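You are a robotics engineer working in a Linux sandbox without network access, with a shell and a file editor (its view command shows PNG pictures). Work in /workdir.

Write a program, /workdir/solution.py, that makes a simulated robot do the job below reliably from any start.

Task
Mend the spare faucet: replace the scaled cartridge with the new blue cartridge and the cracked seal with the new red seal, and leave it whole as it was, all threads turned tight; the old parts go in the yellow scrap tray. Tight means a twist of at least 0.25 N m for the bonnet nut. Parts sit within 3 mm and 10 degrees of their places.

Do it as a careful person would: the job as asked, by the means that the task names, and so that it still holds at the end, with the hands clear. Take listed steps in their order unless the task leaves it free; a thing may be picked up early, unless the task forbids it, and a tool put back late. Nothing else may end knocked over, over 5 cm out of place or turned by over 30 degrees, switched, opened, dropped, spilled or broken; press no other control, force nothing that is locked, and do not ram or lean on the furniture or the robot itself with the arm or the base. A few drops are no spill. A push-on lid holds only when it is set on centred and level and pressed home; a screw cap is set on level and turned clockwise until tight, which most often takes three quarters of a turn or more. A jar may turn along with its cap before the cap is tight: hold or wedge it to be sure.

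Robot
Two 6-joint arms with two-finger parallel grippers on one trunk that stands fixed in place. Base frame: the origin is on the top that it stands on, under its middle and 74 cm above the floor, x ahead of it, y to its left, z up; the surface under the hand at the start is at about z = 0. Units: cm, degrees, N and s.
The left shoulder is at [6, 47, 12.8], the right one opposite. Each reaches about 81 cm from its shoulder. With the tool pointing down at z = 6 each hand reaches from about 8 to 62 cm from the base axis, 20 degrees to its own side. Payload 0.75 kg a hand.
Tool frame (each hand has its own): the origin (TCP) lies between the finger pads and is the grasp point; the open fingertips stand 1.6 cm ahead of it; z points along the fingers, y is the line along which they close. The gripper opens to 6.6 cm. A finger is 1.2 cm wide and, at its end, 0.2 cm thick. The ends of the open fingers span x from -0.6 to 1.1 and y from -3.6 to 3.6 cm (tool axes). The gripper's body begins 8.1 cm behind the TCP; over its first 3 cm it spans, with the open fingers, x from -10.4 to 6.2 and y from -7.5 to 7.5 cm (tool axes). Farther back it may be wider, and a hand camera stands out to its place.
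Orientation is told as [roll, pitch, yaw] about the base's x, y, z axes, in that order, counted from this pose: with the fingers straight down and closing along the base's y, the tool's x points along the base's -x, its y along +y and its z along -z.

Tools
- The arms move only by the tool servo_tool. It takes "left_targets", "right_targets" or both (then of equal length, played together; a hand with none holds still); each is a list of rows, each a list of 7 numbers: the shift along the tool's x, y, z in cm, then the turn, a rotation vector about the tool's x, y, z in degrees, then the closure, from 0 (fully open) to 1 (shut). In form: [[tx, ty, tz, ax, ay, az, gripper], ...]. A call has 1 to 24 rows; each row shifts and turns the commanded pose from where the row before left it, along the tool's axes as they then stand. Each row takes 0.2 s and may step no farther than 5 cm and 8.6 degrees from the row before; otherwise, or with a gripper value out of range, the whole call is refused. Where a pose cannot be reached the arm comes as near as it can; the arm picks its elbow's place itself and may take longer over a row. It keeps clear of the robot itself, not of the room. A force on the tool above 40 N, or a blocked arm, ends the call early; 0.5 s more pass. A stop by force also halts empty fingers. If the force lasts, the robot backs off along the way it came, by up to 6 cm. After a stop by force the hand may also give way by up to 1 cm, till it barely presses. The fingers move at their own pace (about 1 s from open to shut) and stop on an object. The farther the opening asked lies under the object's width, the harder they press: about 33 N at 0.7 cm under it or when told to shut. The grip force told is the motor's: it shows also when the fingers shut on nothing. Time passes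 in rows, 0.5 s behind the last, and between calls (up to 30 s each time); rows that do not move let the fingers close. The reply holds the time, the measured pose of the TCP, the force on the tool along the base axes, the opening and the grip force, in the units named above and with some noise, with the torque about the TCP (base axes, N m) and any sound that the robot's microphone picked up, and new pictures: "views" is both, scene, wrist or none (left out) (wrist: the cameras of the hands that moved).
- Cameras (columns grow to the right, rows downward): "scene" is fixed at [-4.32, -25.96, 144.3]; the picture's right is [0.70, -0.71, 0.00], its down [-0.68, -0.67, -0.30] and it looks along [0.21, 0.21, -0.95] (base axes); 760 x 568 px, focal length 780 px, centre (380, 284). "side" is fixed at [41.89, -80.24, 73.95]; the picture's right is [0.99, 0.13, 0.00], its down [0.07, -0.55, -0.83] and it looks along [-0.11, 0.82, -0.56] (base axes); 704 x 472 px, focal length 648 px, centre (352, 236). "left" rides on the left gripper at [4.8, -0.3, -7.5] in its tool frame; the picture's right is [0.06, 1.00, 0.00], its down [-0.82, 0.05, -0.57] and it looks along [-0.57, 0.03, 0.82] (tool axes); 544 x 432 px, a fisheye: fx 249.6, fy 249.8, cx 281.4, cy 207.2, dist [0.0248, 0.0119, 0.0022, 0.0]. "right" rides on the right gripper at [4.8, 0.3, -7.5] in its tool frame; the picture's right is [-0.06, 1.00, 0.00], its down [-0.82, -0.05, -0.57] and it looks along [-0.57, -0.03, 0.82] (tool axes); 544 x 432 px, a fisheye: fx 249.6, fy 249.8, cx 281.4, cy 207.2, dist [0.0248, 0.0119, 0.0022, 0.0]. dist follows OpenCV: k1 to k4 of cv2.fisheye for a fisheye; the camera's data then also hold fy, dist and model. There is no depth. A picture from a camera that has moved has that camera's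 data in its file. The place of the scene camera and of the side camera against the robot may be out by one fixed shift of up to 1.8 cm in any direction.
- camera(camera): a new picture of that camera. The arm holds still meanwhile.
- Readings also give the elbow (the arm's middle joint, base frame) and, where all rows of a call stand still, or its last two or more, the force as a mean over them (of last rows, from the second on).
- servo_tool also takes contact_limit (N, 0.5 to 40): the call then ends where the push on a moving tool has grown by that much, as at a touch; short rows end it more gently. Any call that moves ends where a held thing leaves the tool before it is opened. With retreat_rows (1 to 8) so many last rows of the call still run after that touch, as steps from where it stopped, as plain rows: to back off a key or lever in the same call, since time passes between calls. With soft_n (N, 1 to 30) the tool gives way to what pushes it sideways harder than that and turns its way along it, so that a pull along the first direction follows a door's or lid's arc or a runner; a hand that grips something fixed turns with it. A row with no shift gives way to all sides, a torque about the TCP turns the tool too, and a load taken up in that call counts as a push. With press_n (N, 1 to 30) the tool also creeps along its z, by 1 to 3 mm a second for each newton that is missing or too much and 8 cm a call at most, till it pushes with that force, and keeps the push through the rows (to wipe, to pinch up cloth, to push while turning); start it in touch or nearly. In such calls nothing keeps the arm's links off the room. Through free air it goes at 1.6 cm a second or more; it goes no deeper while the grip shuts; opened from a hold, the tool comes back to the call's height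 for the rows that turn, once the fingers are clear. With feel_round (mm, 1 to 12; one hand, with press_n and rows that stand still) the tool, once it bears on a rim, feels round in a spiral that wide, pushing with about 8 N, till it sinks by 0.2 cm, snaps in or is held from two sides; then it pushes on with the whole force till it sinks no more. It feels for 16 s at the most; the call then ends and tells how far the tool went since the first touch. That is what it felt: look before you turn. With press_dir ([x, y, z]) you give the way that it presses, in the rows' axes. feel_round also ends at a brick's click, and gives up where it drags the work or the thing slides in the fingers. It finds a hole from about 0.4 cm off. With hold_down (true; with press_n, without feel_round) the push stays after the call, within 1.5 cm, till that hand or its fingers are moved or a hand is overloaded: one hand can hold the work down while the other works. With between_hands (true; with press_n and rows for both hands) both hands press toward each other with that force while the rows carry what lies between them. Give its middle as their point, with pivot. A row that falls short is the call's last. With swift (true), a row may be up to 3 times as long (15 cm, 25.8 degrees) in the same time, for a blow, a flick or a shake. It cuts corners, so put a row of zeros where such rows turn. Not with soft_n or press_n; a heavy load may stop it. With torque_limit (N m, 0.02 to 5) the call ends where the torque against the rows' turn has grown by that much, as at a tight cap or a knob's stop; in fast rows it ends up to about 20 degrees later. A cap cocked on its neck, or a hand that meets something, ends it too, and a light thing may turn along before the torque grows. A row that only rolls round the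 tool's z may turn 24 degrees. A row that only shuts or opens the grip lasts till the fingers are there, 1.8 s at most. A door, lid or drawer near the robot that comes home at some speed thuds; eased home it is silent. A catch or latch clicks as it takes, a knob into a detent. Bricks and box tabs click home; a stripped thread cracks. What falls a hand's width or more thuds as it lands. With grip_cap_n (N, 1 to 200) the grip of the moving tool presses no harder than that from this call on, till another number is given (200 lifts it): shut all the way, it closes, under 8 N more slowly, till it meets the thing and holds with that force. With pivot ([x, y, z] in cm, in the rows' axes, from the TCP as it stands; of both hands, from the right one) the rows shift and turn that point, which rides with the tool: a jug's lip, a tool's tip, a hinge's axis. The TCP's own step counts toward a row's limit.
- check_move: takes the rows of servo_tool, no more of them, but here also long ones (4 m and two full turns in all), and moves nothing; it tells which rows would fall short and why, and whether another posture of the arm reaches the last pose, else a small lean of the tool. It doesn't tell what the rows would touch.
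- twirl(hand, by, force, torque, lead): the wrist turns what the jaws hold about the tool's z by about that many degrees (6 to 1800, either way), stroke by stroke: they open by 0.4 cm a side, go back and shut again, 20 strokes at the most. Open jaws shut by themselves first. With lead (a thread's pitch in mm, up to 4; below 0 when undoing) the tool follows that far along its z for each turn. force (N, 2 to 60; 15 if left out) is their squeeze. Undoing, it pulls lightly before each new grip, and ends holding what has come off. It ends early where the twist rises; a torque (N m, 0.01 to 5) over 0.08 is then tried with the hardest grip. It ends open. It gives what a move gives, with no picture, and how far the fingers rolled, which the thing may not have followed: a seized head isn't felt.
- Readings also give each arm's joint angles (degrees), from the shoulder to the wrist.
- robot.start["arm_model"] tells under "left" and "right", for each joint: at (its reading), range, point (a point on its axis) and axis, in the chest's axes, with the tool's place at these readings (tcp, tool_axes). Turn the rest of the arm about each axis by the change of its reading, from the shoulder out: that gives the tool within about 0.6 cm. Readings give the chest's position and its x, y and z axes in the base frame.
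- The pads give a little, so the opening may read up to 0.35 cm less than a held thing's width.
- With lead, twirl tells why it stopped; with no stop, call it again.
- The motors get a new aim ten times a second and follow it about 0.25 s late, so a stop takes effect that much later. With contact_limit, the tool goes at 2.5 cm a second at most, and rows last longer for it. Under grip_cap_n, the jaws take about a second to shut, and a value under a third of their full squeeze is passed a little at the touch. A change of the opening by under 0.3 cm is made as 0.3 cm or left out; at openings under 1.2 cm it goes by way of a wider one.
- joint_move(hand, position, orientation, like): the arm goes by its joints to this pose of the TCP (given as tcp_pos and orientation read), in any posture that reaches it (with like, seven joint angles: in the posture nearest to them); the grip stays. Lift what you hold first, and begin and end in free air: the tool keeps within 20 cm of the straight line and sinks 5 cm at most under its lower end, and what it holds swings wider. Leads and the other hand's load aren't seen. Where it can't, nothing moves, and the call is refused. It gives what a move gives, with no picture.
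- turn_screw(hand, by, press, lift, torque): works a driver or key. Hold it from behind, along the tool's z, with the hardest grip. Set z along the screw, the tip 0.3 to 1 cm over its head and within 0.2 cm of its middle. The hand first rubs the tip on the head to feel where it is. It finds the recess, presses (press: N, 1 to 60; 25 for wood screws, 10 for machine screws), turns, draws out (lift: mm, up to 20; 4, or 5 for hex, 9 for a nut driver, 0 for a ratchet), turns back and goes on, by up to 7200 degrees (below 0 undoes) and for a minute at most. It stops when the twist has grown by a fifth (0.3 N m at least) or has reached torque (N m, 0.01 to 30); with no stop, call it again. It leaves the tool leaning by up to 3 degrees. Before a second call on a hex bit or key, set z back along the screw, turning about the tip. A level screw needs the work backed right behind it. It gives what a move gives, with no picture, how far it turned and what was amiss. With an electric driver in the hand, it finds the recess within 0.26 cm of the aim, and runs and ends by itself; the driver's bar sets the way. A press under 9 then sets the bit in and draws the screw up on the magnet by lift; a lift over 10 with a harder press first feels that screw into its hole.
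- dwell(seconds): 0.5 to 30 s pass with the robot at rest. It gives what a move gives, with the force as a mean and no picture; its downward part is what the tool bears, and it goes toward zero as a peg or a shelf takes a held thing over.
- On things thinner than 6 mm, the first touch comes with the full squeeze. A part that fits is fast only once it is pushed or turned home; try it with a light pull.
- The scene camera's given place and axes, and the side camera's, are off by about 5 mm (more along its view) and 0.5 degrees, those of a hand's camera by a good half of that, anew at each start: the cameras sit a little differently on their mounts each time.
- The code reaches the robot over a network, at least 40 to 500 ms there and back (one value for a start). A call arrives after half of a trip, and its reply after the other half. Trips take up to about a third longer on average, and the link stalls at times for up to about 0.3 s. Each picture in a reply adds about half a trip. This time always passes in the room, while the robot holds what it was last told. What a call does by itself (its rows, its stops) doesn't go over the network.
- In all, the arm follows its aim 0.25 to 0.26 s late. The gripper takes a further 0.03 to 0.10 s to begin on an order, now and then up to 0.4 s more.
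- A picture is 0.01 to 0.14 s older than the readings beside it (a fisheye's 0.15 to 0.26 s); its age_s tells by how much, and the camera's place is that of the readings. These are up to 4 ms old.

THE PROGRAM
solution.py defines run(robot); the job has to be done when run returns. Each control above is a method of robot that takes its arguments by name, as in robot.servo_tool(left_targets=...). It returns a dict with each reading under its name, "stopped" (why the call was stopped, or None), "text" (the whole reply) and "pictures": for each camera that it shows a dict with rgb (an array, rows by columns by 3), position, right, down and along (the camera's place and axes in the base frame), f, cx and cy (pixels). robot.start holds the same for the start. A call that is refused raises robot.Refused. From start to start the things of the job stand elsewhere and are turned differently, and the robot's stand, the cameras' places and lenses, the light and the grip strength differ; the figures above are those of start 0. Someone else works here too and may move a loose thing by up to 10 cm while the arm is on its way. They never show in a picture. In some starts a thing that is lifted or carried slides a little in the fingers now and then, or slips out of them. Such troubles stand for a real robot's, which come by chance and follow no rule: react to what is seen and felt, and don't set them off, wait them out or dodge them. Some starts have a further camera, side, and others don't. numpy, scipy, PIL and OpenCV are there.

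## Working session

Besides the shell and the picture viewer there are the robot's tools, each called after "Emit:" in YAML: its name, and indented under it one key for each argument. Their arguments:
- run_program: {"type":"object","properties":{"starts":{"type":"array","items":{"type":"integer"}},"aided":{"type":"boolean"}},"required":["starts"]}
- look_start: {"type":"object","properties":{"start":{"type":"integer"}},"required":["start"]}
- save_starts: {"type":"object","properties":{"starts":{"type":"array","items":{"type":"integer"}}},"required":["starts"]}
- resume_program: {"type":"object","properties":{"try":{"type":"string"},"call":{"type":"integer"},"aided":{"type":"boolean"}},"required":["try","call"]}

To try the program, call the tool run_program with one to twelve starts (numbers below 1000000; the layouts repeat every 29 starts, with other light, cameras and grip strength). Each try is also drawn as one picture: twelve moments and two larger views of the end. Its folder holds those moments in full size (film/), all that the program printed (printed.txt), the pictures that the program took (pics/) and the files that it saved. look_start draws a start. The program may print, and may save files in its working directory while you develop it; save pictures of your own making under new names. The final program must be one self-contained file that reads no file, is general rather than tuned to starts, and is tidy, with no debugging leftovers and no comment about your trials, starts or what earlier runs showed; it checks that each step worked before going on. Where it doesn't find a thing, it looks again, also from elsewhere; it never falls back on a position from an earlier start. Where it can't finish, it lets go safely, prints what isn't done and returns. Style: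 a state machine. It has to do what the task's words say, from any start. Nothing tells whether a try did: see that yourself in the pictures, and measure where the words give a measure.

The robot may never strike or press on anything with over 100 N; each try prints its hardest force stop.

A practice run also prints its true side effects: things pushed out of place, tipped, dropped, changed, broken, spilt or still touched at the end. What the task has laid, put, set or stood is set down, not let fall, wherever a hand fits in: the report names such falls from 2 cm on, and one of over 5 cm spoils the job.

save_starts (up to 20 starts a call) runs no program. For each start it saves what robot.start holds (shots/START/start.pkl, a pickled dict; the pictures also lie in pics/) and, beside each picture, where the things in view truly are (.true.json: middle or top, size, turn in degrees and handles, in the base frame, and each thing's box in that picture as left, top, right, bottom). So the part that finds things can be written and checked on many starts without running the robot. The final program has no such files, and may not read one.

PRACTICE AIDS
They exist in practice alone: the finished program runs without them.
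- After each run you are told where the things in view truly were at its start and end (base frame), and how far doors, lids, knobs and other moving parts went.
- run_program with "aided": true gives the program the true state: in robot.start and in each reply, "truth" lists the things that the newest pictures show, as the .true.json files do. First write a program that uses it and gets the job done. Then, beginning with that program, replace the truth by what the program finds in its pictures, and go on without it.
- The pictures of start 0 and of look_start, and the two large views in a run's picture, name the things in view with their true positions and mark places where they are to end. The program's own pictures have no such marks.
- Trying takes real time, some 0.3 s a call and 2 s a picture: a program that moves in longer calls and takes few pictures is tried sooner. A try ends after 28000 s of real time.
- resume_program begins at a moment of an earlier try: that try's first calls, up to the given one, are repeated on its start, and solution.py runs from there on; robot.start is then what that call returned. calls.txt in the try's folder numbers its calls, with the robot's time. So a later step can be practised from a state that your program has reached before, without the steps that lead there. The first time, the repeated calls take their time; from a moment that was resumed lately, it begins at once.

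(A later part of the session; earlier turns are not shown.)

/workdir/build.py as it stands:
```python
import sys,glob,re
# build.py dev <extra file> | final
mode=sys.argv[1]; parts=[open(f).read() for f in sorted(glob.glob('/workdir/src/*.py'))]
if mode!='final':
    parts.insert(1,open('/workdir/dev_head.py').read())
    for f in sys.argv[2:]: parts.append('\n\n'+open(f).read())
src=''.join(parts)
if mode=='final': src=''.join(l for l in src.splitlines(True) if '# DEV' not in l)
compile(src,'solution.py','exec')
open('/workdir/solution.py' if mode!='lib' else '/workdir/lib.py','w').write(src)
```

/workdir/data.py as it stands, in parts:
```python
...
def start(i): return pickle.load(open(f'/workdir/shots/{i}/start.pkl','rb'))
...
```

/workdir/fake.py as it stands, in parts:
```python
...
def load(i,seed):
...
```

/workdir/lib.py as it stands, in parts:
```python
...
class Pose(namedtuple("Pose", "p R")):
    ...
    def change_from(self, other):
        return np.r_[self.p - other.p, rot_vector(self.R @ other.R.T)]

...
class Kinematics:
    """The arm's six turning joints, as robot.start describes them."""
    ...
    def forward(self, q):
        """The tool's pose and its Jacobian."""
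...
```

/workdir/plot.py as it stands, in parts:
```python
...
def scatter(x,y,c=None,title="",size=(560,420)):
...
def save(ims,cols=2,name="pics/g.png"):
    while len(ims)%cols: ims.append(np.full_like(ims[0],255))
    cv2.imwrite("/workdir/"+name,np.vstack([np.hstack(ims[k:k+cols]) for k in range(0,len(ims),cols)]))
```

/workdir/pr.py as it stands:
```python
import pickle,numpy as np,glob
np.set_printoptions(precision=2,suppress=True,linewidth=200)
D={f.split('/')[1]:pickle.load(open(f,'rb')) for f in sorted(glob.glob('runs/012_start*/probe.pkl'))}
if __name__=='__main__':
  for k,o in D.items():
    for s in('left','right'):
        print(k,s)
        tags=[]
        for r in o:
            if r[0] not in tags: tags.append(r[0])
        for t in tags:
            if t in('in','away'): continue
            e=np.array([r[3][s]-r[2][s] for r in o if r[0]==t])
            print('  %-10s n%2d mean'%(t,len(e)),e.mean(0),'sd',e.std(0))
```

```bash
cd /workdir; sed -i 's/012_start/013_start/' pr.py; python3 pr.py | head -100
```

```text
013_start0 left
  long       n 4 mean [-0.47  0.79  0.14  0.46  0.3  -0.49] sd [0.14 0.2  0.46 0.1  0.53 0.16]
  creep      n12 mean [-0.4   0.76  0.06  0.45  0.31 -0.41] sd [0.17 0.18 0.38 0.03 0.42 0.11]
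  step       n 8 mean [-0.36  0.21  0.2   0.42  0.15 -0.35] sd [0.21 0.42 0.46 0.28 0.15 0.23]
  step_hold  n 8 mean [-0.37  0.22  0.21  0.46  0.15 -0.38] sd [0.21 0.37 0.37 0.26 0.13 0.22]
  ramp       n 8 mean [-0.11  0.43  0.13  0.23  0.03 -0.06] sd [0.17 0.6  0.37 0.2  0.25 0.23]
  ramp_hold  n 8 mean [-0.1   0.43  0.12  0.23  0.04 -0.06] sd [0.18 0.58 0.36 0.19 0.28 0.18]
  d1         n 8 mean [0.02 0.41 0.01 0.21 0.1  0.05] sd [0.17 0.19 0.09 0.1  0.19 0.16]
  d1_hold    n 8 mean [ 0.01  0.41 -0.01  0.22  0.11  0.03] sd [0.17 0.19 0.09 0.1  0.17 0.19]
  d2         n 8 mean [-0.18  0.29  0.08  0.29  0.11 -0.16] sd [0.09 0.11 0.29 0.09 0.15 0.13]
  d2_hold    n 8 mean [-0.18  0.28  0.09  0.3   0.09 -0.16] sd [0.08 0.12 0.29 0.09 0.17 0.13]
  d3         n 6 mean [-0.14  0.28  0.25  0.2  -0.02 -0.05] sd [0.2  0.09 0.14 0.16 0.11 0.21]
  d3_hold    n 6 mean [-0.13  0.27  0.24  0.2  -0.01 -0.05] sd [0.2  0.09 0.12 0.16 0.1  0.21]
  quiet      n 4 mean [ 0.16  0.3   0.23  0.04 -0.04  0.28] sd [0.01 0.   0.   0.   0.01 0.01]
  dwell      n 3 mean [0.14 0.27 0.21 0.05 0.01 0.25] sd [0.01 0.   0.   0.   0.01 0.01]
013_start0 right
  long       n 4 mean [ 0.22  0.75  0.33 -0.37  0.6   0.15] sd [0.22 0.52 0.36 0.29 0.18 0.43]
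  creep      n12 mean [ 0.24  0.65  0.32 -0.42  0.5   0.2 ] sd [0.19 0.49 0.3  0.26 0.23 0.4 ]
  step       n 8 mean [ 0.31  0.59  0.24 -0.43  0.2   0.19] sd [0.22 0.51 0.37 0.24 0.23 0.24]
  step_hold  n 8 mean [ 0.32  0.59  0.21 -0.45  0.25  0.23] sd [0.16 0.46 0.32 0.21 0.2  0.22]
  ramp       n 8 mean [ 0.17  0.6   0.25 -0.36  0.16  0.09] sd [0.12 0.55 0.34 0.08 0.26 0.21]
  ramp_hold  n 8 mean [ 0.15  0.58  0.23 -0.34  0.17  0.07] sd [0.11 0.5  0.3  0.1  0.23 0.21]
  d1         n 8 mean [ 0.05  0.34  0.36 -0.4   0.09  0.01] sd [0.13 0.19 0.17 0.12 0.08 0.22]
  d1_hold    n 8 mean [ 0.06  0.34  0.36 -0.41  0.09  0.02] sd [0.12 0.19 0.17 0.12 0.08 0.19]
  d2         n 8 mean [ 0.12  0.31  0.48 -0.47 -0.04  0.11] sd [0.07 0.21 0.21 0.07 0.21 0.14]
  d2_hold    n 8 mean [ 0.13  0.32  0.44 -0.5  -0.01  0.13] sd [0.08 0.21 0.21 0.03 0.23 0.13]
  d3         n 6 mean [ 0.11  0.48  0.28 -0.43  0.03  0.11] sd [0.13 0.16 0.12 0.14 0.07 0.09]
  d3_hold    n 6 mean [ 0.11  0.47  0.29 -0.43  0.01  0.12] sd [0.13 0.17 0.14 0.14 0.09 0.09]
  quiet      n 4 mean [ 0.08  0.44  0.32 -0.21  0.01  0.1 ] sd [0.   0.01 0.01 0.   0.   0.01]
  dwell      n 3 mean [ 0.06  0.39  0.36 -0.16  0.01 -0.02] sd [0.   0.01 0.01 0.   0.01 0.  ]
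013_start2 left
  long       n 4 mean [-0.38  0.18  0.89  0.87 -0.22 -0.34] sd [0.04 0.54 0.53 0.13 0.19 0.24]
  creep      n12 mean [-0.4   0.17  0.78  0.91 -0.14 -0.36] sd [0.04 0.51 0.5  0.09 0.22 0.23]
  step       n 8 mean [-0.34  0.06  0.61  0.77 -0.21 -0.35] sd [0.06 0.47 0.38 0.24 0.16 0.23]
  step_hold  n 8 mean [-0.35  0.04  0.65  0.79 -0.28 -0.35] sd [0.06 0.42 0.35 0.17 0.16 0.18]
  ramp       n 8 mean [-0.42 -0.31  0.62  0.72 -0.26 -0.28] sd [0.12 0.52 0.41 0.2  0.2  0.2 ]
  ramp_hold  n 8 mean [-0.41 -0.28  0.62  0.71 -0.27 -0.24] sd [0.1  0.48 0.39 0.18 0.24 0.15]
  d1         n 8 mean [-0.49 -0.05  0.57  0.88 -0.26 -0.49] sd [0.07 0.21 0.15 0.13 0.13 0.15]
  d1_hold    n 8 mean [-0.49 -0.05  0.54  0.88 -0.24 -0.49] sd [0.07 0.21 0.14 0.13 0.14 0.15]
  d2         n 8 mean [-0.54  0.04  0.38  0.79 -0.01 -0.51] sd [0.1  0.13 0.13 0.08 0.18 0.1 ]
  d2_hold    n 8 mean [-0.54  0.02  0.4   0.79 -0.05 -0.51] sd [0.1  0.11 0.1  0.08 0.17 0.12]
  d3         n 6 mean [-0.5  -0.08  0.53  0.78 -0.22 -0.44] sd [0.09 0.11 0.11 0.11 0.13 0.17]
  d3_hold    n 6 mean [-0.5  -0.08  0.53  0.78 -0.21 -0.44] sd [0.09 0.11 0.1  0.11 0.12 0.18]
  quiet      n 4 mean [-0.51 -0.08  0.49  0.74 -0.18 -0.26] sd [0.01 0.01 0.01 0.   0.02 0.01]
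  dwell      n 3 mean [-0.5  -0.1   0.52  0.73 -0.18 -0.25] sd [0.01 0.01 0.01 0.   0.   0.01]
013_start2 right
  long       n 4 mean [-0.32  0.09 -0.09  0.77  0.16 -0.2 ] sd [0.16 0.54 0.48 0.2  0.19 0.37]
  creep      n12 mean [-0.29  0.13 -0.12  0.76  0.23 -0.17] sd [0.16 0.5  0.34 0.13 0.07 0.33]
  step       n 8 mean [-0.24  0.35  0.12  0.61  0.21 -0.13] sd [0.18 0.55 0.45 0.25 0.23 0.3 ]
  step_hold  n 8 mean [-0.23  0.34  0.13  0.6   0.17 -0.1 ] sd [0.17 0.55 0.44 0.26 0.22 0.3 ]
  ramp       n 8 mean [-0.29  0.31  0.25  0.63  0.03 -0.3 ] sd [0.21 0.65 0.43 0.17 0.26 0.22]
  ramp_hold  n 8 mean [-0.28  0.29  0.24  0.62  0.03 -0.3 ] sd [0.2  0.62 0.4  0.16 0.26 0.22]
  d1         n 8 mean [-0.27  0.2   0.19  0.65 -0.02 -0.31] sd [0.12 0.22 0.18 0.15 0.14 0.16]
  d1_hold    n 8 mean [-0.27  0.19  0.19  0.65 -0.03 -0.31] sd [0.12 0.22 0.15 0.15 0.12 0.16]
  d2         n 8 mean [-0.24  0.31  0.24  0.67 -0.15 -0.2 ] sd [0.1  0.13 0.22 0.14 0.21 0.17]
  d2_hold    n 8 mean [-0.24  0.31  0.23  0.66 -0.1  -0.2 ] sd [0.11 0.12 0.21 0.15 0.16 0.18]
  d3         n 6 mean [-0.24  0.27  0.35  0.61 -0.1  -0.18] sd [0.12 0.13 0.13 0.13 0.07 0.18]
  d3_hold    n 6 mean [-0.24  0.27  0.34  0.61 -0.1  -0.18] sd [0.12 0.12 0.12 0.12 0.08 0.17]
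  quiet      n 4 mean [-0.41  0.27  0.27  0.83 -0.05 -0.38] sd [0.03 0.   0.01 0.06 0.01 0.05]
  dwell      n 3 mean [-0.4   0.21  0.26  0.84 -0.06 -0.38] sd [0.01 0.04 0.04 0.02 0.04 0.02]
013_start4 left
  long       n 4 mean [-0.25 -0.01  0.33  0.53  0.12 -0.02] sd [0.11 0.55 0.48 0.06 0.35 0.22]
  creep      n12 mean [-0.26  0.    0.29  0.59  0.05 -0.05] sd [0.07 0.5  0.43 0.05 0.28 0.09]
  step       n 8 mean [-0.22  0.1   0.63  0.59 -0.18 -0.18] sd [0.18 0.53 0.31 0.18 0.14 0.16]
  step_hold  n 8 mean [-0.24  0.07  0.63  0.59 -0.2  -0.21] sd [0.17 0.49 0.29 0.15 0.14 0.15]
  ramp       n 8 mean [-0.26  0.02  0.34  0.57 -0.07 -0.09] sd [0.11 0.44 0.31 0.18 0.31 0.14]
  ramp_hold  n 8 mean [-0.27  0.03  0.33  0.6  -0.06 -0.12] sd [0.12 0.41 0.3  0.19 0.28 0.14]
  d1         n 8 mean [-0.22  0.12  0.15  0.56  0.13 -0.25] sd [0.08 0.18 0.08 0.09 0.15 0.14]
  d1_hold    n 8 mean [-0.23  0.11  0.15  0.57  0.12 -0.26] sd [0.1  0.16 0.1  0.11 0.17 0.16]
  d2         n 8 mean [-0.23  0.04  0.22  0.59  0.13 -0.25] sd [0.06 0.18 0.18 0.1  0.09 0.15]
  d2_hold    n 8 mean [-0.24  0.05  0.2   0.59  0.14 -0.26] sd [0.07 0.17 0.16 0.11 0.09 0.12]
  d3         n 6 mean [-0.16  0.05  0.34  0.49 -0.06 -0.12] sd [0.07 0.11 0.21 0.11 0.13 0.11]
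  d3_hold    n 6 mean [-0.16  0.05  0.33  0.49 -0.03 -0.12] sd [0.08 0.12 0.22 0.12 0.15 0.11]
  quiet      n 4 mean [-0.14  0.21  0.55  0.4  -0.13 -0.14] sd [0.02 0.01 0.03 0.01 0.02 0.02]
  dwell      n 3 mean [-0.16  0.15  0.53  0.38 -0.18 -0.16] sd [0.   0.01 0.02 0.01 0.04 0.  ]
013_start4 right
  long       n 4 mean [-0.41 -0.66  0.64  0.71 -0.6  -0.29] sd [0.12 0.46 0.24 0.22 0.15 0.2 ]
  creep      n12 mean [-0.39 -0.65  0.73  0.74 -0.54 -0.32] sd [0.06 0.44 0.14 0.26 0.11 0.23]
  step       n 8 mean [-0.45 -0.15  0.61  0.64 -0.11 -0.26] sd [0.14 0.52 0.39 0.16 0.23 0.17]
  step_hold  n 8 mean [-0.45 -0.16  0.61  0.65 -0.13 -0.31] sd [0.12 0.46 0.33 0.15 0.17 0.16]
  ramp       n 8 mean [-0.46 -0.17  0.67  0.65 -0.27 -0.3 ] sd [0.14 0.42 0.33 0.15 0.24 0.23]
  ramp_hold  n 8 mean [-0.44 -0.18  0.71  0.62 -0.31 -0.28] sd [0.13 0.41 0.31 0.16 0.25 0.16]
  d1         n 8 mean [-0.57 -0.36  0.84  0.75 -0.37 -0.46] sd [0.06 0.18 0.18 0.13 0.11 0.19]
  d1_hold    n 8 mean [-0.57 -0.37  0.83  0.77 -0.36 -0.47] sd [0.06 0.18 0.15 0.12 0.11 0.2 ]
  d2         n 8 mean [-0.52 -0.27  0.73  0.73 -0.28 -0.44] sd [0.11 0.08 0.09 0.14 0.14 0.14]
  d2_hold    n 8 mean [-0.52 -0.26  0.72  0.73 -0.27 -0.44] sd [0.11 0.08 0.09 0.14 0.15 0.14]
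  d3         n 6 mean [-0.45 -0.31  0.77  0.7  -0.32 -0.37] sd [0.08 0.15 0.17 0.08 0.15 0.17]
  d3_hold    n 6 mean [-0.45 -0.33  0.79  0.7  -0.36 -0.39] sd [0.08 0.15 0.15 0.07 0.12 0.15]
  quiet      n 4 mean [-0.46 -0.26  0.71  0.85 -0.37 -0.48] sd [0. 0. 0. 0. 0. 0.]
  dwell      n 3 mean [-0.48 -0.27  0.7   0.86 -0.35 -0.51] sd [0.01 0.   0.   0.   0.01 0.01]
```

```bash
cd /workdir; cat > pr2.py <<'E'
from pr import *
from plot import *
import inspect
print(inspect.getsource(__import__('plot'))[:1500])
E
python3 pr2.py
```

```text
import numpy as np, cv2
def scatter(x,y,c=None,title="",size=(560,420)):
    x,y=np.asarray(x,float),np.asarray(y,float); W,H=size
    im=np.full((H,W,3),255,np.uint8)
    x0,x1,y0,y1=x.min(),x.max()+1e-6,y.min(),y.max()+1e-6
    c=np.zeros(len(x)) if c is None else np.asarray(c,float)
    col=cv2.applyColorMap(np.uint8(255*(c-c.min())/(np.ptp(c)+1e-9))[:,None],cv2.COLORMAP_JET)[:,0]
    for a,b,k in zip(x,y,col): cv2.circle(im,(int(45+(a-x0)/(x1-x0)*(W-60)),int(H-25-(b-y0)/(y1-y0)*(H-50))),2,tuple(int(v) for v in k),-1)
    for t in np.linspace(0,1,6):
        cv2.putText(im,"%.1f"%(x0+t*(x1-x0)),(int(30+t*(W-70)),H-6),0,0.38,(0,0,0)); cv2.putText(im,"%.1f"%(y0+t*(y1-y0)),(0,int(H-22-t*(H-50))),0,0.38,(0,0,0))
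    cv2.putText(im,title+" c %.1f..%.1f"%(c.min(),c.max()),(50,14),0,0.45,(0,0,0)); return im
def save(ims,cols=2,name="pics/g.png"):
    while len(ims)%cols: ims.append(np.full_like(ims[0],255))
    cv2.imwrite("/workdir/"+name,np.vstack([np.hstack(ims[k:k+cols]) for k in range(0,len(ims),cols)]))
```

```bash
cd /workdir; cat > pr2.py <<'E'
from pr import *
from plot import *
X=[];Y=[];C=[];HX=[];HY=[];EE=[]
for k,o in D.items():
    for s in('left','right'):
        e=np.array([r[3][s]-r[2][s] for r in o]); tags=[r[0] for r in o]
        z=np.array([e[i] for i,t in enumerate(tags) if t in('d1','d2','d3')]).mean(0)
        for i,t in enumerate(tags):
            if t in('step','ramp','long'):
                X.append(o[i][2][s]-o[i-1][3][s]+z); Y.append(e[i]-z); C.append(('step','ramp','long').index(t))
            if t.endswith('hold') or t=='creep':
                HX.append(z-e[i-1]); HY.append(e[i]-e[i-1])
            if t in('d1','d2','d3'): EE.append(e[i]-z)
X,Y,HX,HY,EE=map(np.array,(X,Y,HX,HY,EE))
print(np.corrcoef(EE.T)); print(EE.std(0))
save([scatter(np.clip(X[:,j],-2.5,2.5),Y[:,j],C,'j%d resid vs demand'%j,(400,300)) for j in range(6)]+[scatter(HX[:,j],HY[:,j],None,'j%d creep vs strain'%j,(400,300)) for j in range(6)],3)
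E
python3 pr2.py
```

```text
[[ 1.   -0.1   0.09 -0.66  0.01  0.74]
 [-0.1   1.   -0.44  0.05 -0.02 -0.05]
 [ 0.09 -0.44  1.   -0.11 -0.51  0.09]
 [-0.66  0.05 -0.11  1.    0.02 -0.71]
 [ 0.01 -0.02 -0.51  0.02  1.   -0.03]
 [ 0.74 -0.05  0.09 -0.71 -0.03  1.  ]]
[0.12 0.17 0.18 0.12 0.16 0.17]
```

View /workdir/pics/g.png

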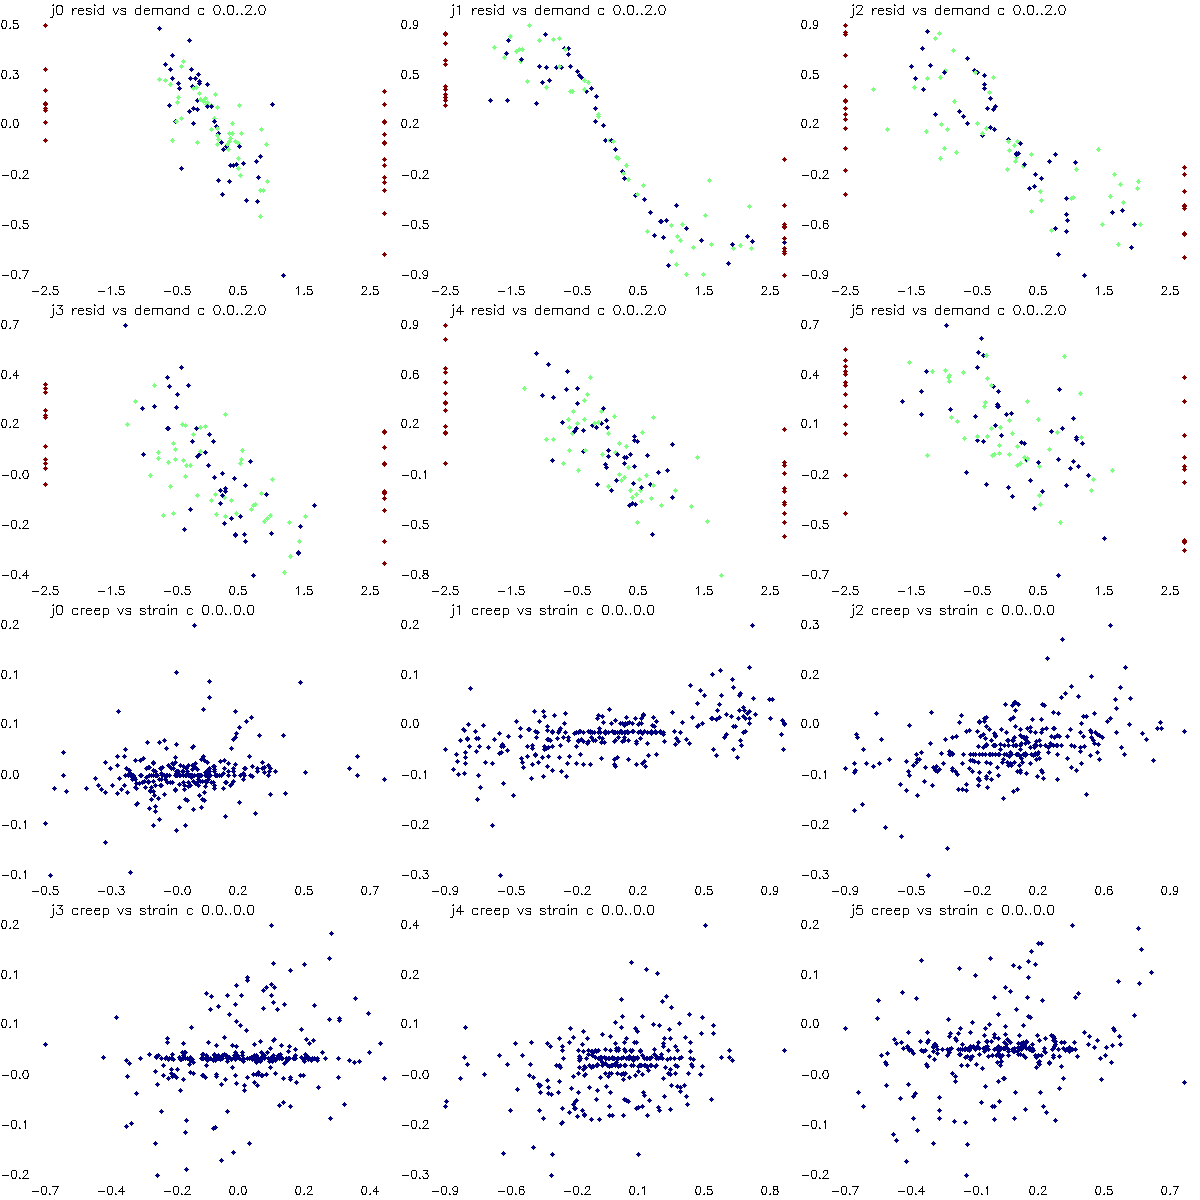

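```bash
cd /workdir; python3 build.py lib; cat > pr3.py <<'E'
from pr import *
import lib as L
st=pickle.load(open('shots/0/start.pkl','rb'))
kin={s:L.Kinematics(st,s) for s in('left','right')}
P={}
for k,o in D.items():
    for s in('left','right'):
        E=np.array([kin[s].forward(np.radians(r[3][s]))[0].change_from(kin[s].forward(np.radians(r[2][s]))[0]) for r in o]); E[:,3:]=np.degrees(E[:,3:])
        P[k,s]=E
        if k=='013_start0':
            for r,e in zip(o,E):
                if r[0] in('d1','d2','d3','quiet'): print(s,r[0],e, r[4][s])
tags=[r[0] for r in o]
for t in('d1','d2','d3'):
    idx=[i for i,x in enumerate(tags) if x==t]
    A=np.array([E[idx] for E in P.values()])
    print(t,'sd',(A-A.mean(1,keepdims=True)).std((0,1)),'diff1',np.diff(A,axis=1).std((0,1))/2**.5,'diff3',(A[:,3:]-A[:,:-3]).std((0,1))/2**.5)
E
python3 pr3.py
```

```text
left d1 [ 0.1  -0.27 -0.47  0.03  0.53 -0.1 ] [2.8, -2.6, 0.3, 0.03, -0.09, -0.01]
left d1 [-0.01 -0.09 -0.24  0.03  0.4   0.04] [-2.0, 1.8, -2.0, -0.08, 0.03, -0.01]
left d1 [ 0.01 -0.09 -0.16 -0.09  0.23  0.07] [4.7, -1.8, 2.4, -0.08, -0.02, -0.03]
left d1 [ 0.   -0.2  -0.51  0.15  0.77 -0.03] [-0.5, 0.1, -3.5, -0.04, -0.23, -0.03]
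left d1 [-0.18 -0.18 -0.06  0.07  0.38  0.04] [0.5, 0.0, 1.5, 0.05, 0.2, 0.04]
left d1 [ 0.12 -0.08 -0.27  0.03  0.43 -0.02] [1.5, -0.9, 1.5, -0.04, 0.07, 0.0]
left d1 [ 0.05 -0.02 -0.5   0.19  0.87  0.16] [-0.2, -0.7, -2.3, -0.03, -0.07, -0.03]
left d1 [-0.    0.09 -0.34  0.21  0.78  0.05] [2.6, -0.8, 0.7, -0.09, 0.11, -0.03]
left d2 [ 0.14 -0.06 -0.08 -0.04  0.3   0.05] [2.9, -1.4, 0.4, -0.02, -0.22, 0.0]
left d2 [ 0.03  0.04 -0.23  0.14  0.44 -0.06] [-0.7, 0.4, -1.9, -0.18, -0.13, 0.0]
left d2 [-0.07 -0.02 -0.46  0.12  0.6   0.03] [0.2, 0.1, -3.7, -0.1, -0.23, 0.01]
left d2 [-0.01  0.07 -0.31 -0.01  0.56 -0.13] [-2.5, 1.3, -2.0, 0.11, -0.04, 0.01]
left d2 [ 0.01  0.08 -0.33  0.1   0.66  0.09] [-2.1, 0.9, -1.0, -0.07, 0.12, 0.01]
left d2 [ 0.17  0.01 -0.19  0.07  0.46  0.19] [2.5, -0.8, 2.1, -0.12, 0.01, -0.03]
left d2 [-0.08 -0.01 -0.35  0.16  0.79 -0.08] [-1.9, 0.5, -2.5, 0.06, -0.05, 0.02]
left d2 [ 0.03  0.1  -0.37  0.07  0.49  0.14] [1.7, -1.2, 1.4, 0.08, 0.26, 0.02]
left d3 [ 0.12  0.06 -0.41 -0.05  0.62  0.09] [2.6, -1.4, 0.1, 0.08, 0.18, 0.03]
left d3 [-0.06 -0.01 -0.49  0.2   0.66 -0.01] [3.1, -2.1, 0.7, 0.01, 0.15, -0.02]
left d3 [-0.09  0.06 -0.33  0.24  0.55  0.14] [3.2, -2.8, 0.6, 0.02, 0.18, -0.02]
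left d3 [ 0.07  0.06 -0.19  0.02  0.38  0.01] [4.8, -2.5, 2.7, 0.03, 0.14, -0.02]
left d3 [ 0.1   0.14 -0.41  0.2   0.46  0.14] [-2.1, 2.5, -3.1, -0.19, -0.1, 0.0]
left d3 [-0.03 -0.14 -0.39  0.13  0.48  0.08] [2.0, -1.8, 0.0, -0.08, -0.13, -0.02]
left quiet [-0.04 -0.13 -0.38  0.13  0.48  0.08] [1.9, -1.3, -1.2, -0.07, -0.11, -0.01]
left quiet [-0.04 -0.13 -0.38  0.13  0.48  0.08] [2.3, -2.0, -0.4, -0.1, -0.12, -0.01]
left quiet [-0.04 -0.12 -0.37  0.13  0.48  0.08] [1.2, -1.5, 0.6, -0.05, -0.11, 0.01]
left quiet [-0.04 -0.12 -0.37  0.13  0.48  0.08] [1.3, -1.5, -0.9, -0.02, -0.09, 0.01]
right d1 [-0.01 -0.04 -0.46 -0.8   0.37  0.  ] [4.9, 2.2, 2.9, -0.06, 0.19, -0.06]
right d1 [ 0.01 -0.09 -0.28 -0.52  0.35  0.02] [-7.3, -4.1, -6.8, 0.11, -0.31, -0.01]
right d1 [ 0.11 -0.2  -0.56 -0.85  0.57 -0.  ] [7.0, 3.8, 3.9, -0.01, 0.2, 0.03]
right d1 [-0.02 -0.09 -0.37 -0.66  0.34 -0.01] [-1.9, -1.6, -1.4, 0.05, -0.15, 0.01]
right d1 [ 0.08 -0.05 -0.66 -1.03  0.63  0.02] [-0.7, -0.8, -2.4, -0.01, 0.12, -0.01]
right d1 [ 0.02 -0.09 -0.87 -0.96  0.84 -0.05] [3.2, 1.7, -1.7, 0.1, -0.05, 0.03]
right d1 [-0.03 -0.04 -0.34 -0.57  0.23 -0.15] [4.7, 1.8, 4.8, -0.11, 0.25, -0.01]
right d1 [-0.06 -0.23 -0.37 -0.68  0.35  0.24] [-7.7, -5.0, -5.0, 0.23, -0.22, 0.04]
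right d2 [-0.04  0.   -0.67 -0.76  0.68  0.05] [-0.7, -0.8, -1.6, -0.02, 0.16, 0.0]
right d2 [-0.02 -0.11 -0.51 -0.71  0.35 -0.21] [0.9, -0.6, -0.6, 0.02, 0.17, 0.02]
right d2 [-0.14 -0.17 -0.5  -0.74  0.31  0.06] [-3.6, -3.7, -4.9, 0.23, -0.24, 0.02]
right d2 [-0.14 -0.12 -0.38 -0.84  0.53  0.06] [-1.1, -0.8, -1.9, -0.09, 0.11, -0.01]
right d2 [-0.03 -0.11 -0.45 -0.8   0.33  0.11] [-4.9, -3.9, -5.1, 0.27, -0.19, 0.06]
right d2 [ 0.06  0.01 -0.66 -0.71  0.35 -0.07] [5.7, 2.8, 4.2, -0.12, 0.28, -0.02]
right d2 [ 0.08 -0.1  -0.44 -0.7   0.23 -0.  ] [-3.6, -2.1, -4.4, 0.13, -0.27, -0.01]
right d2 [ 0.22 -0.06 -0.56 -0.86  0.33  0.01] [4.8, 3.2, 4.0, -0.12, 0.34, -0.03]
right d3 [ 0.24 -0.   -0.57 -0.87  0.34 -0.03] [5.1, 3.1, 1.5, -0.02, 0.06, -0.03]
right d3 [ 0.14 -0.12 -0.54 -0.66  0.46 -0.13] [4.7, 3.6, 1.6, 0.0, 0.1, 0.0]
right d3 [-0.01 -0.   -0.59 -0.91  0.51  0.15] [2.2, 0.6, -0.9, 0.03, -0.01, 0.0]
right d3 [-0.01 -0.08 -0.46 -0.66  0.4  -0.12] [1.9, 0.5, 1.9, -0.11, 0.32, 0.02]
right d3 [-0.03  0.03 -0.48 -0.75  0.36  0.04] [-0.7, -1.9, -2.6, 0.23, -0.2, 0.06]
right d3 [ 0.04  0.02 -0.53 -0.59  0.64 -0.03] [5.7, 3.7, 3.7, -0.11, 0.29, 0.02]
right quiet [ 0.03  0.01 -0.53 -0.56  0.54 -0.03] [6.2, 4.0, 3.3, -0.06, 0.29, -0.03]
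right quiet [ 0.03  0.01 -0.53 -0.56  0.54 -0.03] [5.4, 3.4, 2.6, -0.06, 0.23, 0.0]
right quiet [ 0.02  0.01 -0.53 -0.56  0.54 -0.03] [5.1, 3.1, 2.0, -0.1, 0.24, -0.04]
right quiet [ 0.02  0.01 -0.53 -0.56  0.54 -0.03] [4.5, 3.0, 2.4, -0.03, 0.24, -0.03]
d1 sd [0.07 0.07 0.16 0.14 0.17 0.11] diff1 [0.09 0.07 0.19 0.15 0.2  0.12] diff3 [0.08 0.07 0.15 0.13 0.15 0.11]
d2 sd [0.08 0.05 0.08 0.09 0.14 0.11] diff1 [0.08 0.06 0.08 0.09 0.16 0.11] diff3 [0.09 0.06 0.09 0.08 0.16 0.13]
d3 sd [0.07 0.06 0.09 0.11 0.12 0.1 ] diff1 [0.07 0.07 0.08 0.12 0.12 0.1 ] diff3 [0.08 0.07 0.11 0.13 0.12 0.1 ]
```

```bash
cd /workdir; cat > pr4.py <<'E'
from pr import *
from plot import *
import lib as L
st=pickle.load(open('shots/0/start.pkl','rb'))
kin={s:L.Kinematics(st,s) for s in('left','right')}
T=[];S=[];M=[];C=[];HN=[];n=0
for k,o in D.items():
    for s in('left','right'):
        e=np.array([r[2][s]-r[3][s] for r in o]); tags=[r[0] for r in o]
        z=np.array([e[i] for i,t in enumerate(tags) if t in('d1','d2','d3')]).mean(0)
        tau=np.array([kin[s].forward(np.radians(r[3][s]))[1].T@(np.array(r[4][s])*[.01,.01,.01,1,1,1]) for r in o])
        print(k,s,'tau mean at dither',np.array([tau[i] for i,t in enumerate(tags) if t in('d1','d2','d3')]).mean(0))
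        for i,t in enumerate(tags):
            if t in('step','ramp','long','d1','d2','d3'):
                T.append(tau[i]); S.append(e[i]-z); M.append(o[i][3][s]-o[i-1][3][s] if t[0]!='d' else np.full(6,np.nan)); C.append(n)
            if t.endswith('hold'): HN.append(tau[i]-tau[i-1])
        n+=1
T,S,M,HN,C=map(np.array,(T,S,M,HN,C))
print('reading noise',HN.std(0)/2**.5)
ok=~np.isnan(M[:,0])
save([scatter(S[:,j],T[:,j],C,'j%d tau vs strain'%j,(400,300)) for j in range(6)]+[scatter(np.clip(M[ok,j],-1.5,1.5),T[ok,j],C[ok],'j%d tau vs moved'%j,(400,300)) for j in range(6)],3)
for j in range(6): print(j,np.polyfit(S[:,j],T[:,j],1))
E
python3 pr4.py
```

```text
013_start0 left tau mean at dither [ 0.    0.3  -0.08  0.02 -0.2   0.01]
013_start0 right tau mean at dither [-0.14  0.35  0.09 -0.01 -0.08  0.01]
013_start2 left tau mean at dither [-0.02  0.54  0.63  0.02  0.13  0.01]
013_start2 right tau mean at dither [ 0.06  0.45  0.04  0.02 -0.19 -0.  ]
013_start4 left tau mean at dither [ 0.08  0.26 -0.05  0.03 -0.15 -0.  ]
013_start4 right tau mean at dither [-0.07  0.18 -0.2  -0.02 -0.14  0.01]
reading noise [0.19 0.24 0.33 0.09 0.16 0.02]
0 [-0.23  0.01]
1 [-0.71  0.41]
2 [-3.83  0.13]
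3 [-0.17  0.02]
4 [-0.5 -0.1]
5 [-0.01  0.  ]
```

View /workdir/pics/g.png

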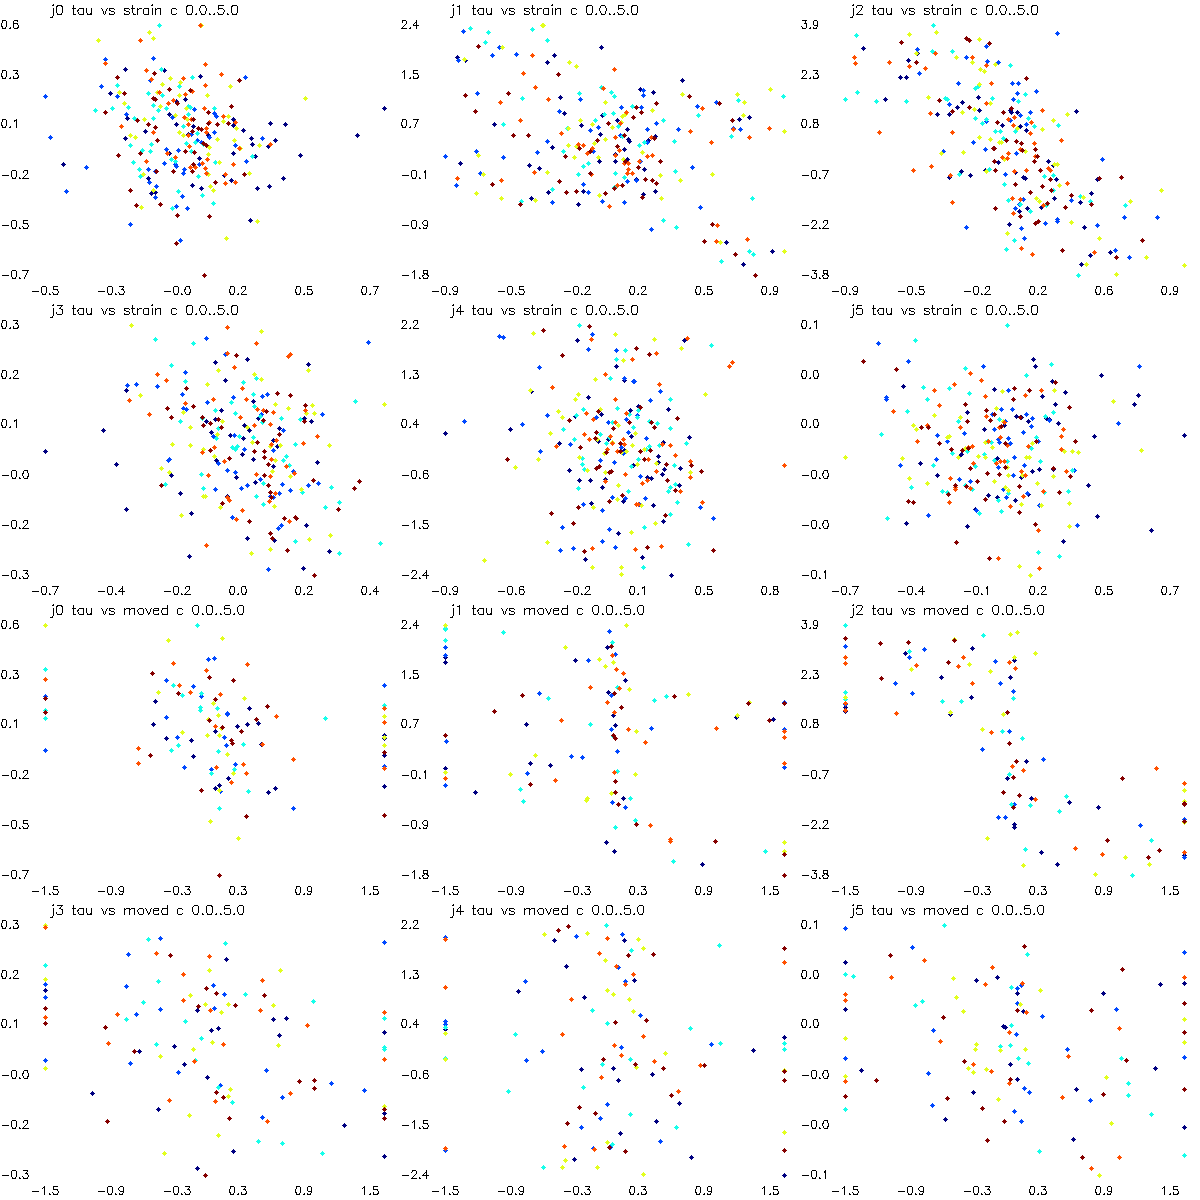

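```bash
cd /workdir; cat > pr5.py <<'E'
from pr import *
import lib as L
st=pickle.load(open('shots/0/start.pkl','rb'))
kin={s:L.Kinematics(st,s) for s in('left','right')}
for s in('left','right'):
  W=[];S=[]
  for k,o in D.items():
        e=np.array([r[2][s]-r[3][s] for r in o]); tags=[r[0] for r in o]
        z=np.array([e[i] for i,t in enumerate(tags) if t in('d1','d2','d3')]).mean(0)
        J=kin[s].forward(np.radians(o[30][3][s]))[1]
        for i,t in enumerate(tags):
            if i>2 and t!='away': W.append(o[i][4][s]+[1]); S.append(e[i]-z)
  W,S=np.array(W),np.array(S)
  B=np.linalg.lstsq(W,S,rcond=None)[0]
  print(s,'sd',S.std(0),'resid',(S-W@B).std(0)); print(B.T*10); print('J^T'); print(J.T*[.1,.1,.1,10,10,10])
  A=np.linalg.lstsq(np.c_[S,np.ones(len(S))],W[:,:6],rcond=None)[0]; print('wrench per deg'); print(A); print(np.linalg.inv(J.T*[.01,.01,.01,1,1,1]).T)
E
python3 pr5.py
```

```text
left sd [0.17 0.36 0.32 0.17 0.23 0.23] resid [0.17 0.17 0.22 0.16 0.22 0.22]
[[  0.46   0.65  -0.09   1.31  -0.44   0.94   0.02]
 [ -0.82   0.68   1.13   0.82  -2.08  -5.86   1.74]
 [ -0.06   0.08   1.01  -2.87  -5.51   8.84   0.06]
 [ -0.04   0.18   0.2    3.19  -1.92  -6.51   0.16]
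 [  0.09   0.13   0.1    0.89  -3.43  -9.89   0.4 ]
 [  0.27   0.13  -0.22   3.54  -0.05 -16.91  -0.45]]
J^T
[[ -2.1   -3.61  -0.     0.     0.   -10.  ]
 [  1.16  -0.74  -4.17   5.38   8.43   0.  ]
 [ -1.4    0.89  -3.81   5.38   8.43  -0.  ]
 [ -0.99  -1.57  -0.17  -8.42   5.37  -0.52]
 [ -1.5    1.04  -0.81   5.32   8.42   0.92]
 [ -0.     0.    -0.    -3.9    1.48   9.09]]
wrench per deg
[[-0.83  2.12 -1.3  -0.01 -0.07  0.01]
 [-6.89  4.39 -0.35  0.02 -0.02  0.  ]
 [ 5.89 -3.78  7.52  0.   -0.05 -0.01]
 [ 1.33  0.06  0.4   0.05 -0.07 -0.03]
 [ 6.62 -4.09  5.24 -0.07 -0.18 -0.03]
 [ 1.42 -1.12  0.39  0.01 -0.03 -0.04]
 [ 1.02 -0.68 -0.3   0.    0.    0.  ]]
[[-1.6  -2.51  0.    0.46 -0.29  0.24]
 [ 2.79 -1.78  0.17  0.33  0.52  0.06]
 [-3.13  1.99 -3.53 -0.47 -0.84 -0.06]
 [ 0.71  1.09  0.12 -1.    0.69 -0.54]
 [ 0.18 -0.44  3.34  0.71  1.14  0.12]
 [-1.74 -2.66 -0.33  0.37 -0.4   1.32]]
right sd [0.15 0.4  0.29 0.17 0.23 0.23] resid [0.14 0.17 0.19 0.15 0.2  0.21]
[[  0.37  -0.56   0.07  -2.01  -0.92   7.56  -0.3 ]
 [ -0.73  -0.98   1.29   0.36  -1.75   3.71   1.54]
 [ -0.35   0.72   0.61  -1.25  -7.1   -4.63   1.09]
 [  0.17  -0.34  -0.03 -10.4   -5.83  -4.42   0.09]
 [  0.15  -0.51   0.47   6.75  -2.33   5.24  -0.38]
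 [ -0.26   0.42   0.13   3.66   1.76  22.61  -0.36]]
J^T
[[-2.07  3.54  0.    0.    0.   10.  ]
 [ 1.17  0.75 -4.1  -5.38  8.43  0.  ]
 [-1.39 -0.89 -3.8  -5.38  8.43 -0.  ]
 [-1.    1.58 -0.16  8.42  5.37  0.57]
 [-1.51 -1.03 -0.8  -5.32  8.43 -0.83]
 [ 0.   -0.    0.    3.79  1.5  -9.13]]
wrench per deg
[[ 2.5   0.2   1.75 -0.16  0.05 -0.01]
 [-6.42 -4.17 -0.12 -0.01 -0.02 -0.  ]
 [ 6.27  4.34  7.62 -0.01 -0.08  0.  ]
 [-2.44 -1.75 -1.64 -0.15 -0.19 -0.  ]
 [ 5.61  3.29  4.3   0.19 -0.24  0.04]
 [-2.65 -1.22 -2.08  0.04 -0.12  0.04]
 [ 0.73  0.34 -0.66  0.01  0.01  0.  ]]
[[-1.63  2.56 -0.   -0.47 -0.3  -0.24]
 [ 2.79  1.78  0.19 -0.33  0.52 -0.05]
 [-3.07 -1.96 -3.55  0.46 -0.83  0.06]
 [ 0.7  -1.08  0.1   1.    0.69  0.53]
 [ 0.14  0.39  3.35 -0.7   1.12 -0.11]
 [-1.76  2.7  -0.3  -0.38 -0.38 -1.32]]
```

```bash
cd /workdir; cat dev_head.py; cat sysid.py; cat lg.py
```

```text
import pickle, time, traceback, sys, os, builtins  # DEV
LOG, DBG, NCALL, TRUE, FRAME = [], [], [0], {}, [np.zeros(3)]  # DEV
np.set_printoptions(precision=2, suppress=True, linewidth=220)  # DEV
START = int(os.getcwd().split("start")[-1].split("_")[0]) if "runs" in os.getcwd() else 0  # DEV
def dbg(*a):  # DEV
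    if not DBG: DBG.append(open("dbg.txt", "w") if "runs" in os.getcwd() else sys.stdout)  # DEV
    builtins.print(*a, file=DBG[0], flush=True)  # DEV
def learn(r):  # DEV
    things = [t for t in r.get("truth") or [] if "centre" in t]  # DEV
    if not TRUE and things: FRAME[0] = np.array([*[t for t in things if t["name"] == "faucet dome"][0]["centre"][:2], 0.0])  # DEV
    for t in TRUE.values(): t["new"] = False  # DEV
    for t in things: TRUE[t["name"]] = dict(t, c=np.array(t["centre"]) - FRAME[0], new=True)  # DEV
def truth_faucet():  # DEV
    b = TRUE.get("spare faucet body")  # DEV
    return "T %s %d" % ((b["c"] + rot_z(b["yaw"] + 90) @ [1.5, 0, 0])[:2], b["yaw"] + 90) if b else ""  # DEV
def truth_part(part):  # DEV
    key = {"new cartridge": "blue cart", "new seal": "red seal"}.get(part.name, part.name)  # DEV
    for n, t in TRUE.items():  # DEV
        if key in n:  # DEV
            p = t["c"] - rot_z(t["yaw"] + 90) @ [0.15 * ("cart" in n) - 3.15 * ("lever" in n), 0, 0]; p[2] = t["foot_top_z"][0]  # DEV
            return "T%s %s %d/%d" % ("" if t["new"] else "(old)", p, wrap(t["yaw"] + 90), t["tilt"])  # DEV
    return ""  # DEV
def logged(arm, rows, options):  # DEV
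    r = arm.reply; NCALL[0] += 1  # DEV
    if r.get("pictures"): learn(r)  # DEV
    LOG.append(("call", arm.side, rows, options, {k: v for k, v in r.items() if k != "pictures"}, tuple(arm.pose())))  # DEV
    text = [l[:170] for l in r["text"].split("\n") if ("out of reach" in l or not l.startswith(("left_", "right_", "chest", "t:", "stops so far", "left joints", "right joints")))]  # DEV
    if text: dbg("   TEXT #%d" % NCALL[0], text)  # DEV
def logged_picture(arm, r):  # DEV
    NCALL[0] += 1; learn(r); return r  # DEV
def logged_look(arm, view, picture):  # DEV
    b = arm.bench  # DEV
    LOG.append(("look", arm.side, picture, dict(n=NCALL[0], t=arm.reply["t"], w=arm.width, camera=tuple(view.pose), mount=tuple(arm.mount), faucet=tuple(b.faucet), marks=view.marks, truth=copy.deepcopy(TRUE), parts={p.name: (p.where, p.pose and tuple(p.pose)) for p in b.parts})))  # DEV
def note(tag, arm):  # DEV
    pose = arm.pose(); r = arm.reply; s = arm.side  # DEV
    dbg("==", tag, "t", r["t"], "#%d" % NCALL[0], s[0], pose.p, "h%d l%d" % (pose.yaw, 180 - pose.tilt), "w", arm.width, "F", r[s + "_wrist_force"], r[s + "_ft_torque"][2])  # DEV
    LOG.append(("note", tag))  # DEV
def dump(robot):  # DEV
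    pickle.dump((robot.start, LOG), open("log.pkl", "wb"))  # DEV
from cmd_ import *
import glob, pickle
from multiprocessing import Pool
def one(r):
    try: return r,trace(r)
    except Exception as e: return r,[]
if __name__=='__main__':
    D=dict(Pool(6).map(one,[r[5:] for r in sorted(glob.glob('runs/01[01]_*'))]))
    pickle.dump(D,open('/tmp/traces.pkl','wb'))
    for r,T in D.items():
        print(r,[ (s,sum(d['ok'] for d in T if d['side']==s),sum(1 for d in T if d['side']==s)) for s in('left','right')])
"""loader for the new log format"""
import pickle, numpy as np, sys
np.set_printoptions(precision=2, suppress=True, linewidth=220)
def load(run):
    return pickle.load(open(f"/workdir/runs/{run}/log.pkl","rb"))
def section(log, name, nth=1):
    out, on, k = [], False, 0
    for e in log:
        if e[0]=="note" and e[1].startswith("state "):
            on = False
            if e[1]=="state "+name:
                k += 1; on = (k==nth or nth==0)
        if on: out.append(e)
    return out
def looks(log):
    state=""
    for e in log:
        if e[0]=="note" and e[1].startswith("state "): state=e[1][6:]
        if e[0]=="look": yield state, e[1], e[2], e[3]
def sheet(items, cols=3, scale=1.0, name="pics/m.png"):
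    import cv2
    ims=[]
    for tag,rgb in items:
        im=cv2.resize(np.ascontiguousarray(np.asarray(rgb,np.uint8)[...,::-1]),None,fx=scale,fy=scale,interpolation=cv2.INTER_AREA if scale<1 else cv2.INTER_CUBIC)
        cv2.putText(im,tag,(3,14),0,0.45,(255,0,255),1); ims.append(im)
    while len(ims)%cols: ims.append(np.zeros_like(ims[0]))
    cv2.imwrite("/workdir/"+name,np.vstack([np.hstack(ims[k:k+cols]) for k in range(0,len(ims),cols)]))
def bench_at(info):
    import lib
    b=lib.Bench(); b.faucet=lib.Pose(*info["faucet"])
    for p in b.parts:
        w,pose=info["parts"][p.name]; p.where,p.pose=w,(lib.Pose(*pose) if pose else None)
    return b
def view_at(pic,info):
    import lib
    v=lib.View(pic); v.mask_hand(lib.Pose(*info["mount"]),info["w"]); v.pose=lib.Pose(*info["camera"]); v.marks=info["marks"]; return v
```

```bash
cd /workdir; diff old/src_010/d_arm.py src/d_arm.py
```

```text
4a5
> SHOULDER, WRIST = 1, 4
133,137c134,138
<     def follow(self, joints, look=False, touching=False, **options):
<         """Runs through joint angles, aiming past each by what the joint's friction holds back.
<         With `touching`, what it falls short by is taken as strain that the next move undoes."""
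<         aim, rows, last = self.kin.forward(self.q + self.strain)[0], [], self.q
<         lead = np.clip(self.strain, -self.FRICTION, self.FRICTION)
---
>     def follow(self, joints, look=False, touching=False, insist=False, **options):
>         """Runs through joint angles, aiming past each by what the joint's friction holds back. What it falls short
>         by counts as strain, which the next move undoes; with `insist`, a joint that stuck keeps some of it."""
>         start, last, lead, rows = self.q, self.q, np.zeros(6), []
>         aim = self.kin.forward(self.q + self.strain)[0]
139,140c140,142
<             moving = np.abs(q - last) > np.radians(0.04)
<             lead, last = np.where(moving, np.sign(q - last) * self.FRICTION, lead), np.where(moving, q, last)
---
>             moving, way = np.abs(q - last) > np.radians(0.04), np.sign(q - last)
>             push = np.clip(insist * way * self.strain, self.FRICTION, 2 * self.FRICTION)
>             lead, last = np.where(moving, way * push, lead), np.where(moving, q, last)
150,151c152,153
<         strain = last + lead - self.q
<         self.strain = strain if touching else np.clip(strain, -self.FRICTION, self.FRICTION)
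---
>         strain, sagged = last + lead - self.q, (np.abs(self.q - start) > np.radians(2.5)) & (not touching)
>         self.strain = np.where(sagged, np.clip(strain, -self.FRICTION, self.FRICTION), strain)
153a156,160
>     def relax(self):
>         """Takes the strain off the joints, which creep under it."""
>         if np.any(np.abs(self.strain) > 0.4 * self.FRICTION):
>             self.follow([self.q])
> 
192c199
<         for _ in range(tries):
---
>         for k in range(tries):
197,198c204,207
<             step = np.linalg.lstsq(J * [1, 0, 1, 1, 1, 1], miss, rcond=None)[0]
<             if not self.follow([self.q + (step if np.abs(J @ step - miss).max() < 0.6 else np.linalg.solve(J, miss))]):
---
>             step = np.linalg.lstsq(J * (np.arange(6) != SHOULDER), miss, rcond=None)[0]
>             if np.abs(J @ step - miss).max() > 0.6:
>                 step = np.linalg.solve(J, miss)
>             if not self.follow([self.q + step], insist=k > 0):
199a209,210
>         self.relax()
>         dbg("  settled", pose.p - self.pose().p)  # DEV
201,204c212,226
<     def nod(self, rise, **options):
<         """Rises or sinks by the shoulder alone. At the faucet's height that keeps the hand truest to its line."""
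<         step = np.eye(6)[1] * rise / self.jacobian()[2, 1]
<         self.follow([self.q + t * step for t in np.linspace(0, 1, 2 + int(abs(rise) / 0.3))[1:]], **options)
---
>     def swing(self, joint, distance, way=UP, **options):
>         """Goes a distance along `way` by one joint alone. At the faucet's height the shoulder takes the hand
>         straight up or down; the wrist, which is the finest, takes a leaning hand inward as it sinks."""
>         step = np.eye(6)[joint] * distance / (way @ self.jacobian()[:3, joint])
>         self.follow([self.q + t * step for t in np.linspace(0, 1, 2 + int(abs(distance) / 0.35))[1:]], **options)
> 
>     def lower(self, z):
>         """Sinks to a height by short swings of the shoulder."""
>         for k in range(7):
>             above = self.pose().p[2] - z
>             dbg("  lower", self.pose().p, "%.2f" % above)  # DEV
>             if above < 0.1:
>                 break
>             self.swing(SHOULDER, -min(above - 0.03, 0.3), insist=k > 0)
>         self.relax()
217,218c239
<         if np.any(np.abs(self.strain) > 1.3 * self.FRICTION):
<             self.follow([self.q])
---
>         self.relax()
230c251
<     def roll(self, angle, pace=23.9, look=False, **options):
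---
>     def roll(self, angle, rows=1, look=False, **options):
233,234c254
<         count = int(abs(turn) / pace) + 1
<         rows = [[0, 0, 0, 0, 0, turn / count, self.closure]] * count + self.still(2 * look)
---
>         rows = max(rows, int(abs(turn) / 23.9) + 1)
236c256
<         return all(self.send(rows[k:k + 24], **options, **shown) for k in range(0, len(rows), 24))
---
>         return self.send([[0, 0, 0, 0, 0, turn / rows, self.closure]] * rows + self.still(2 * look), **options, **shown)
242a263
>             self.relax()
```

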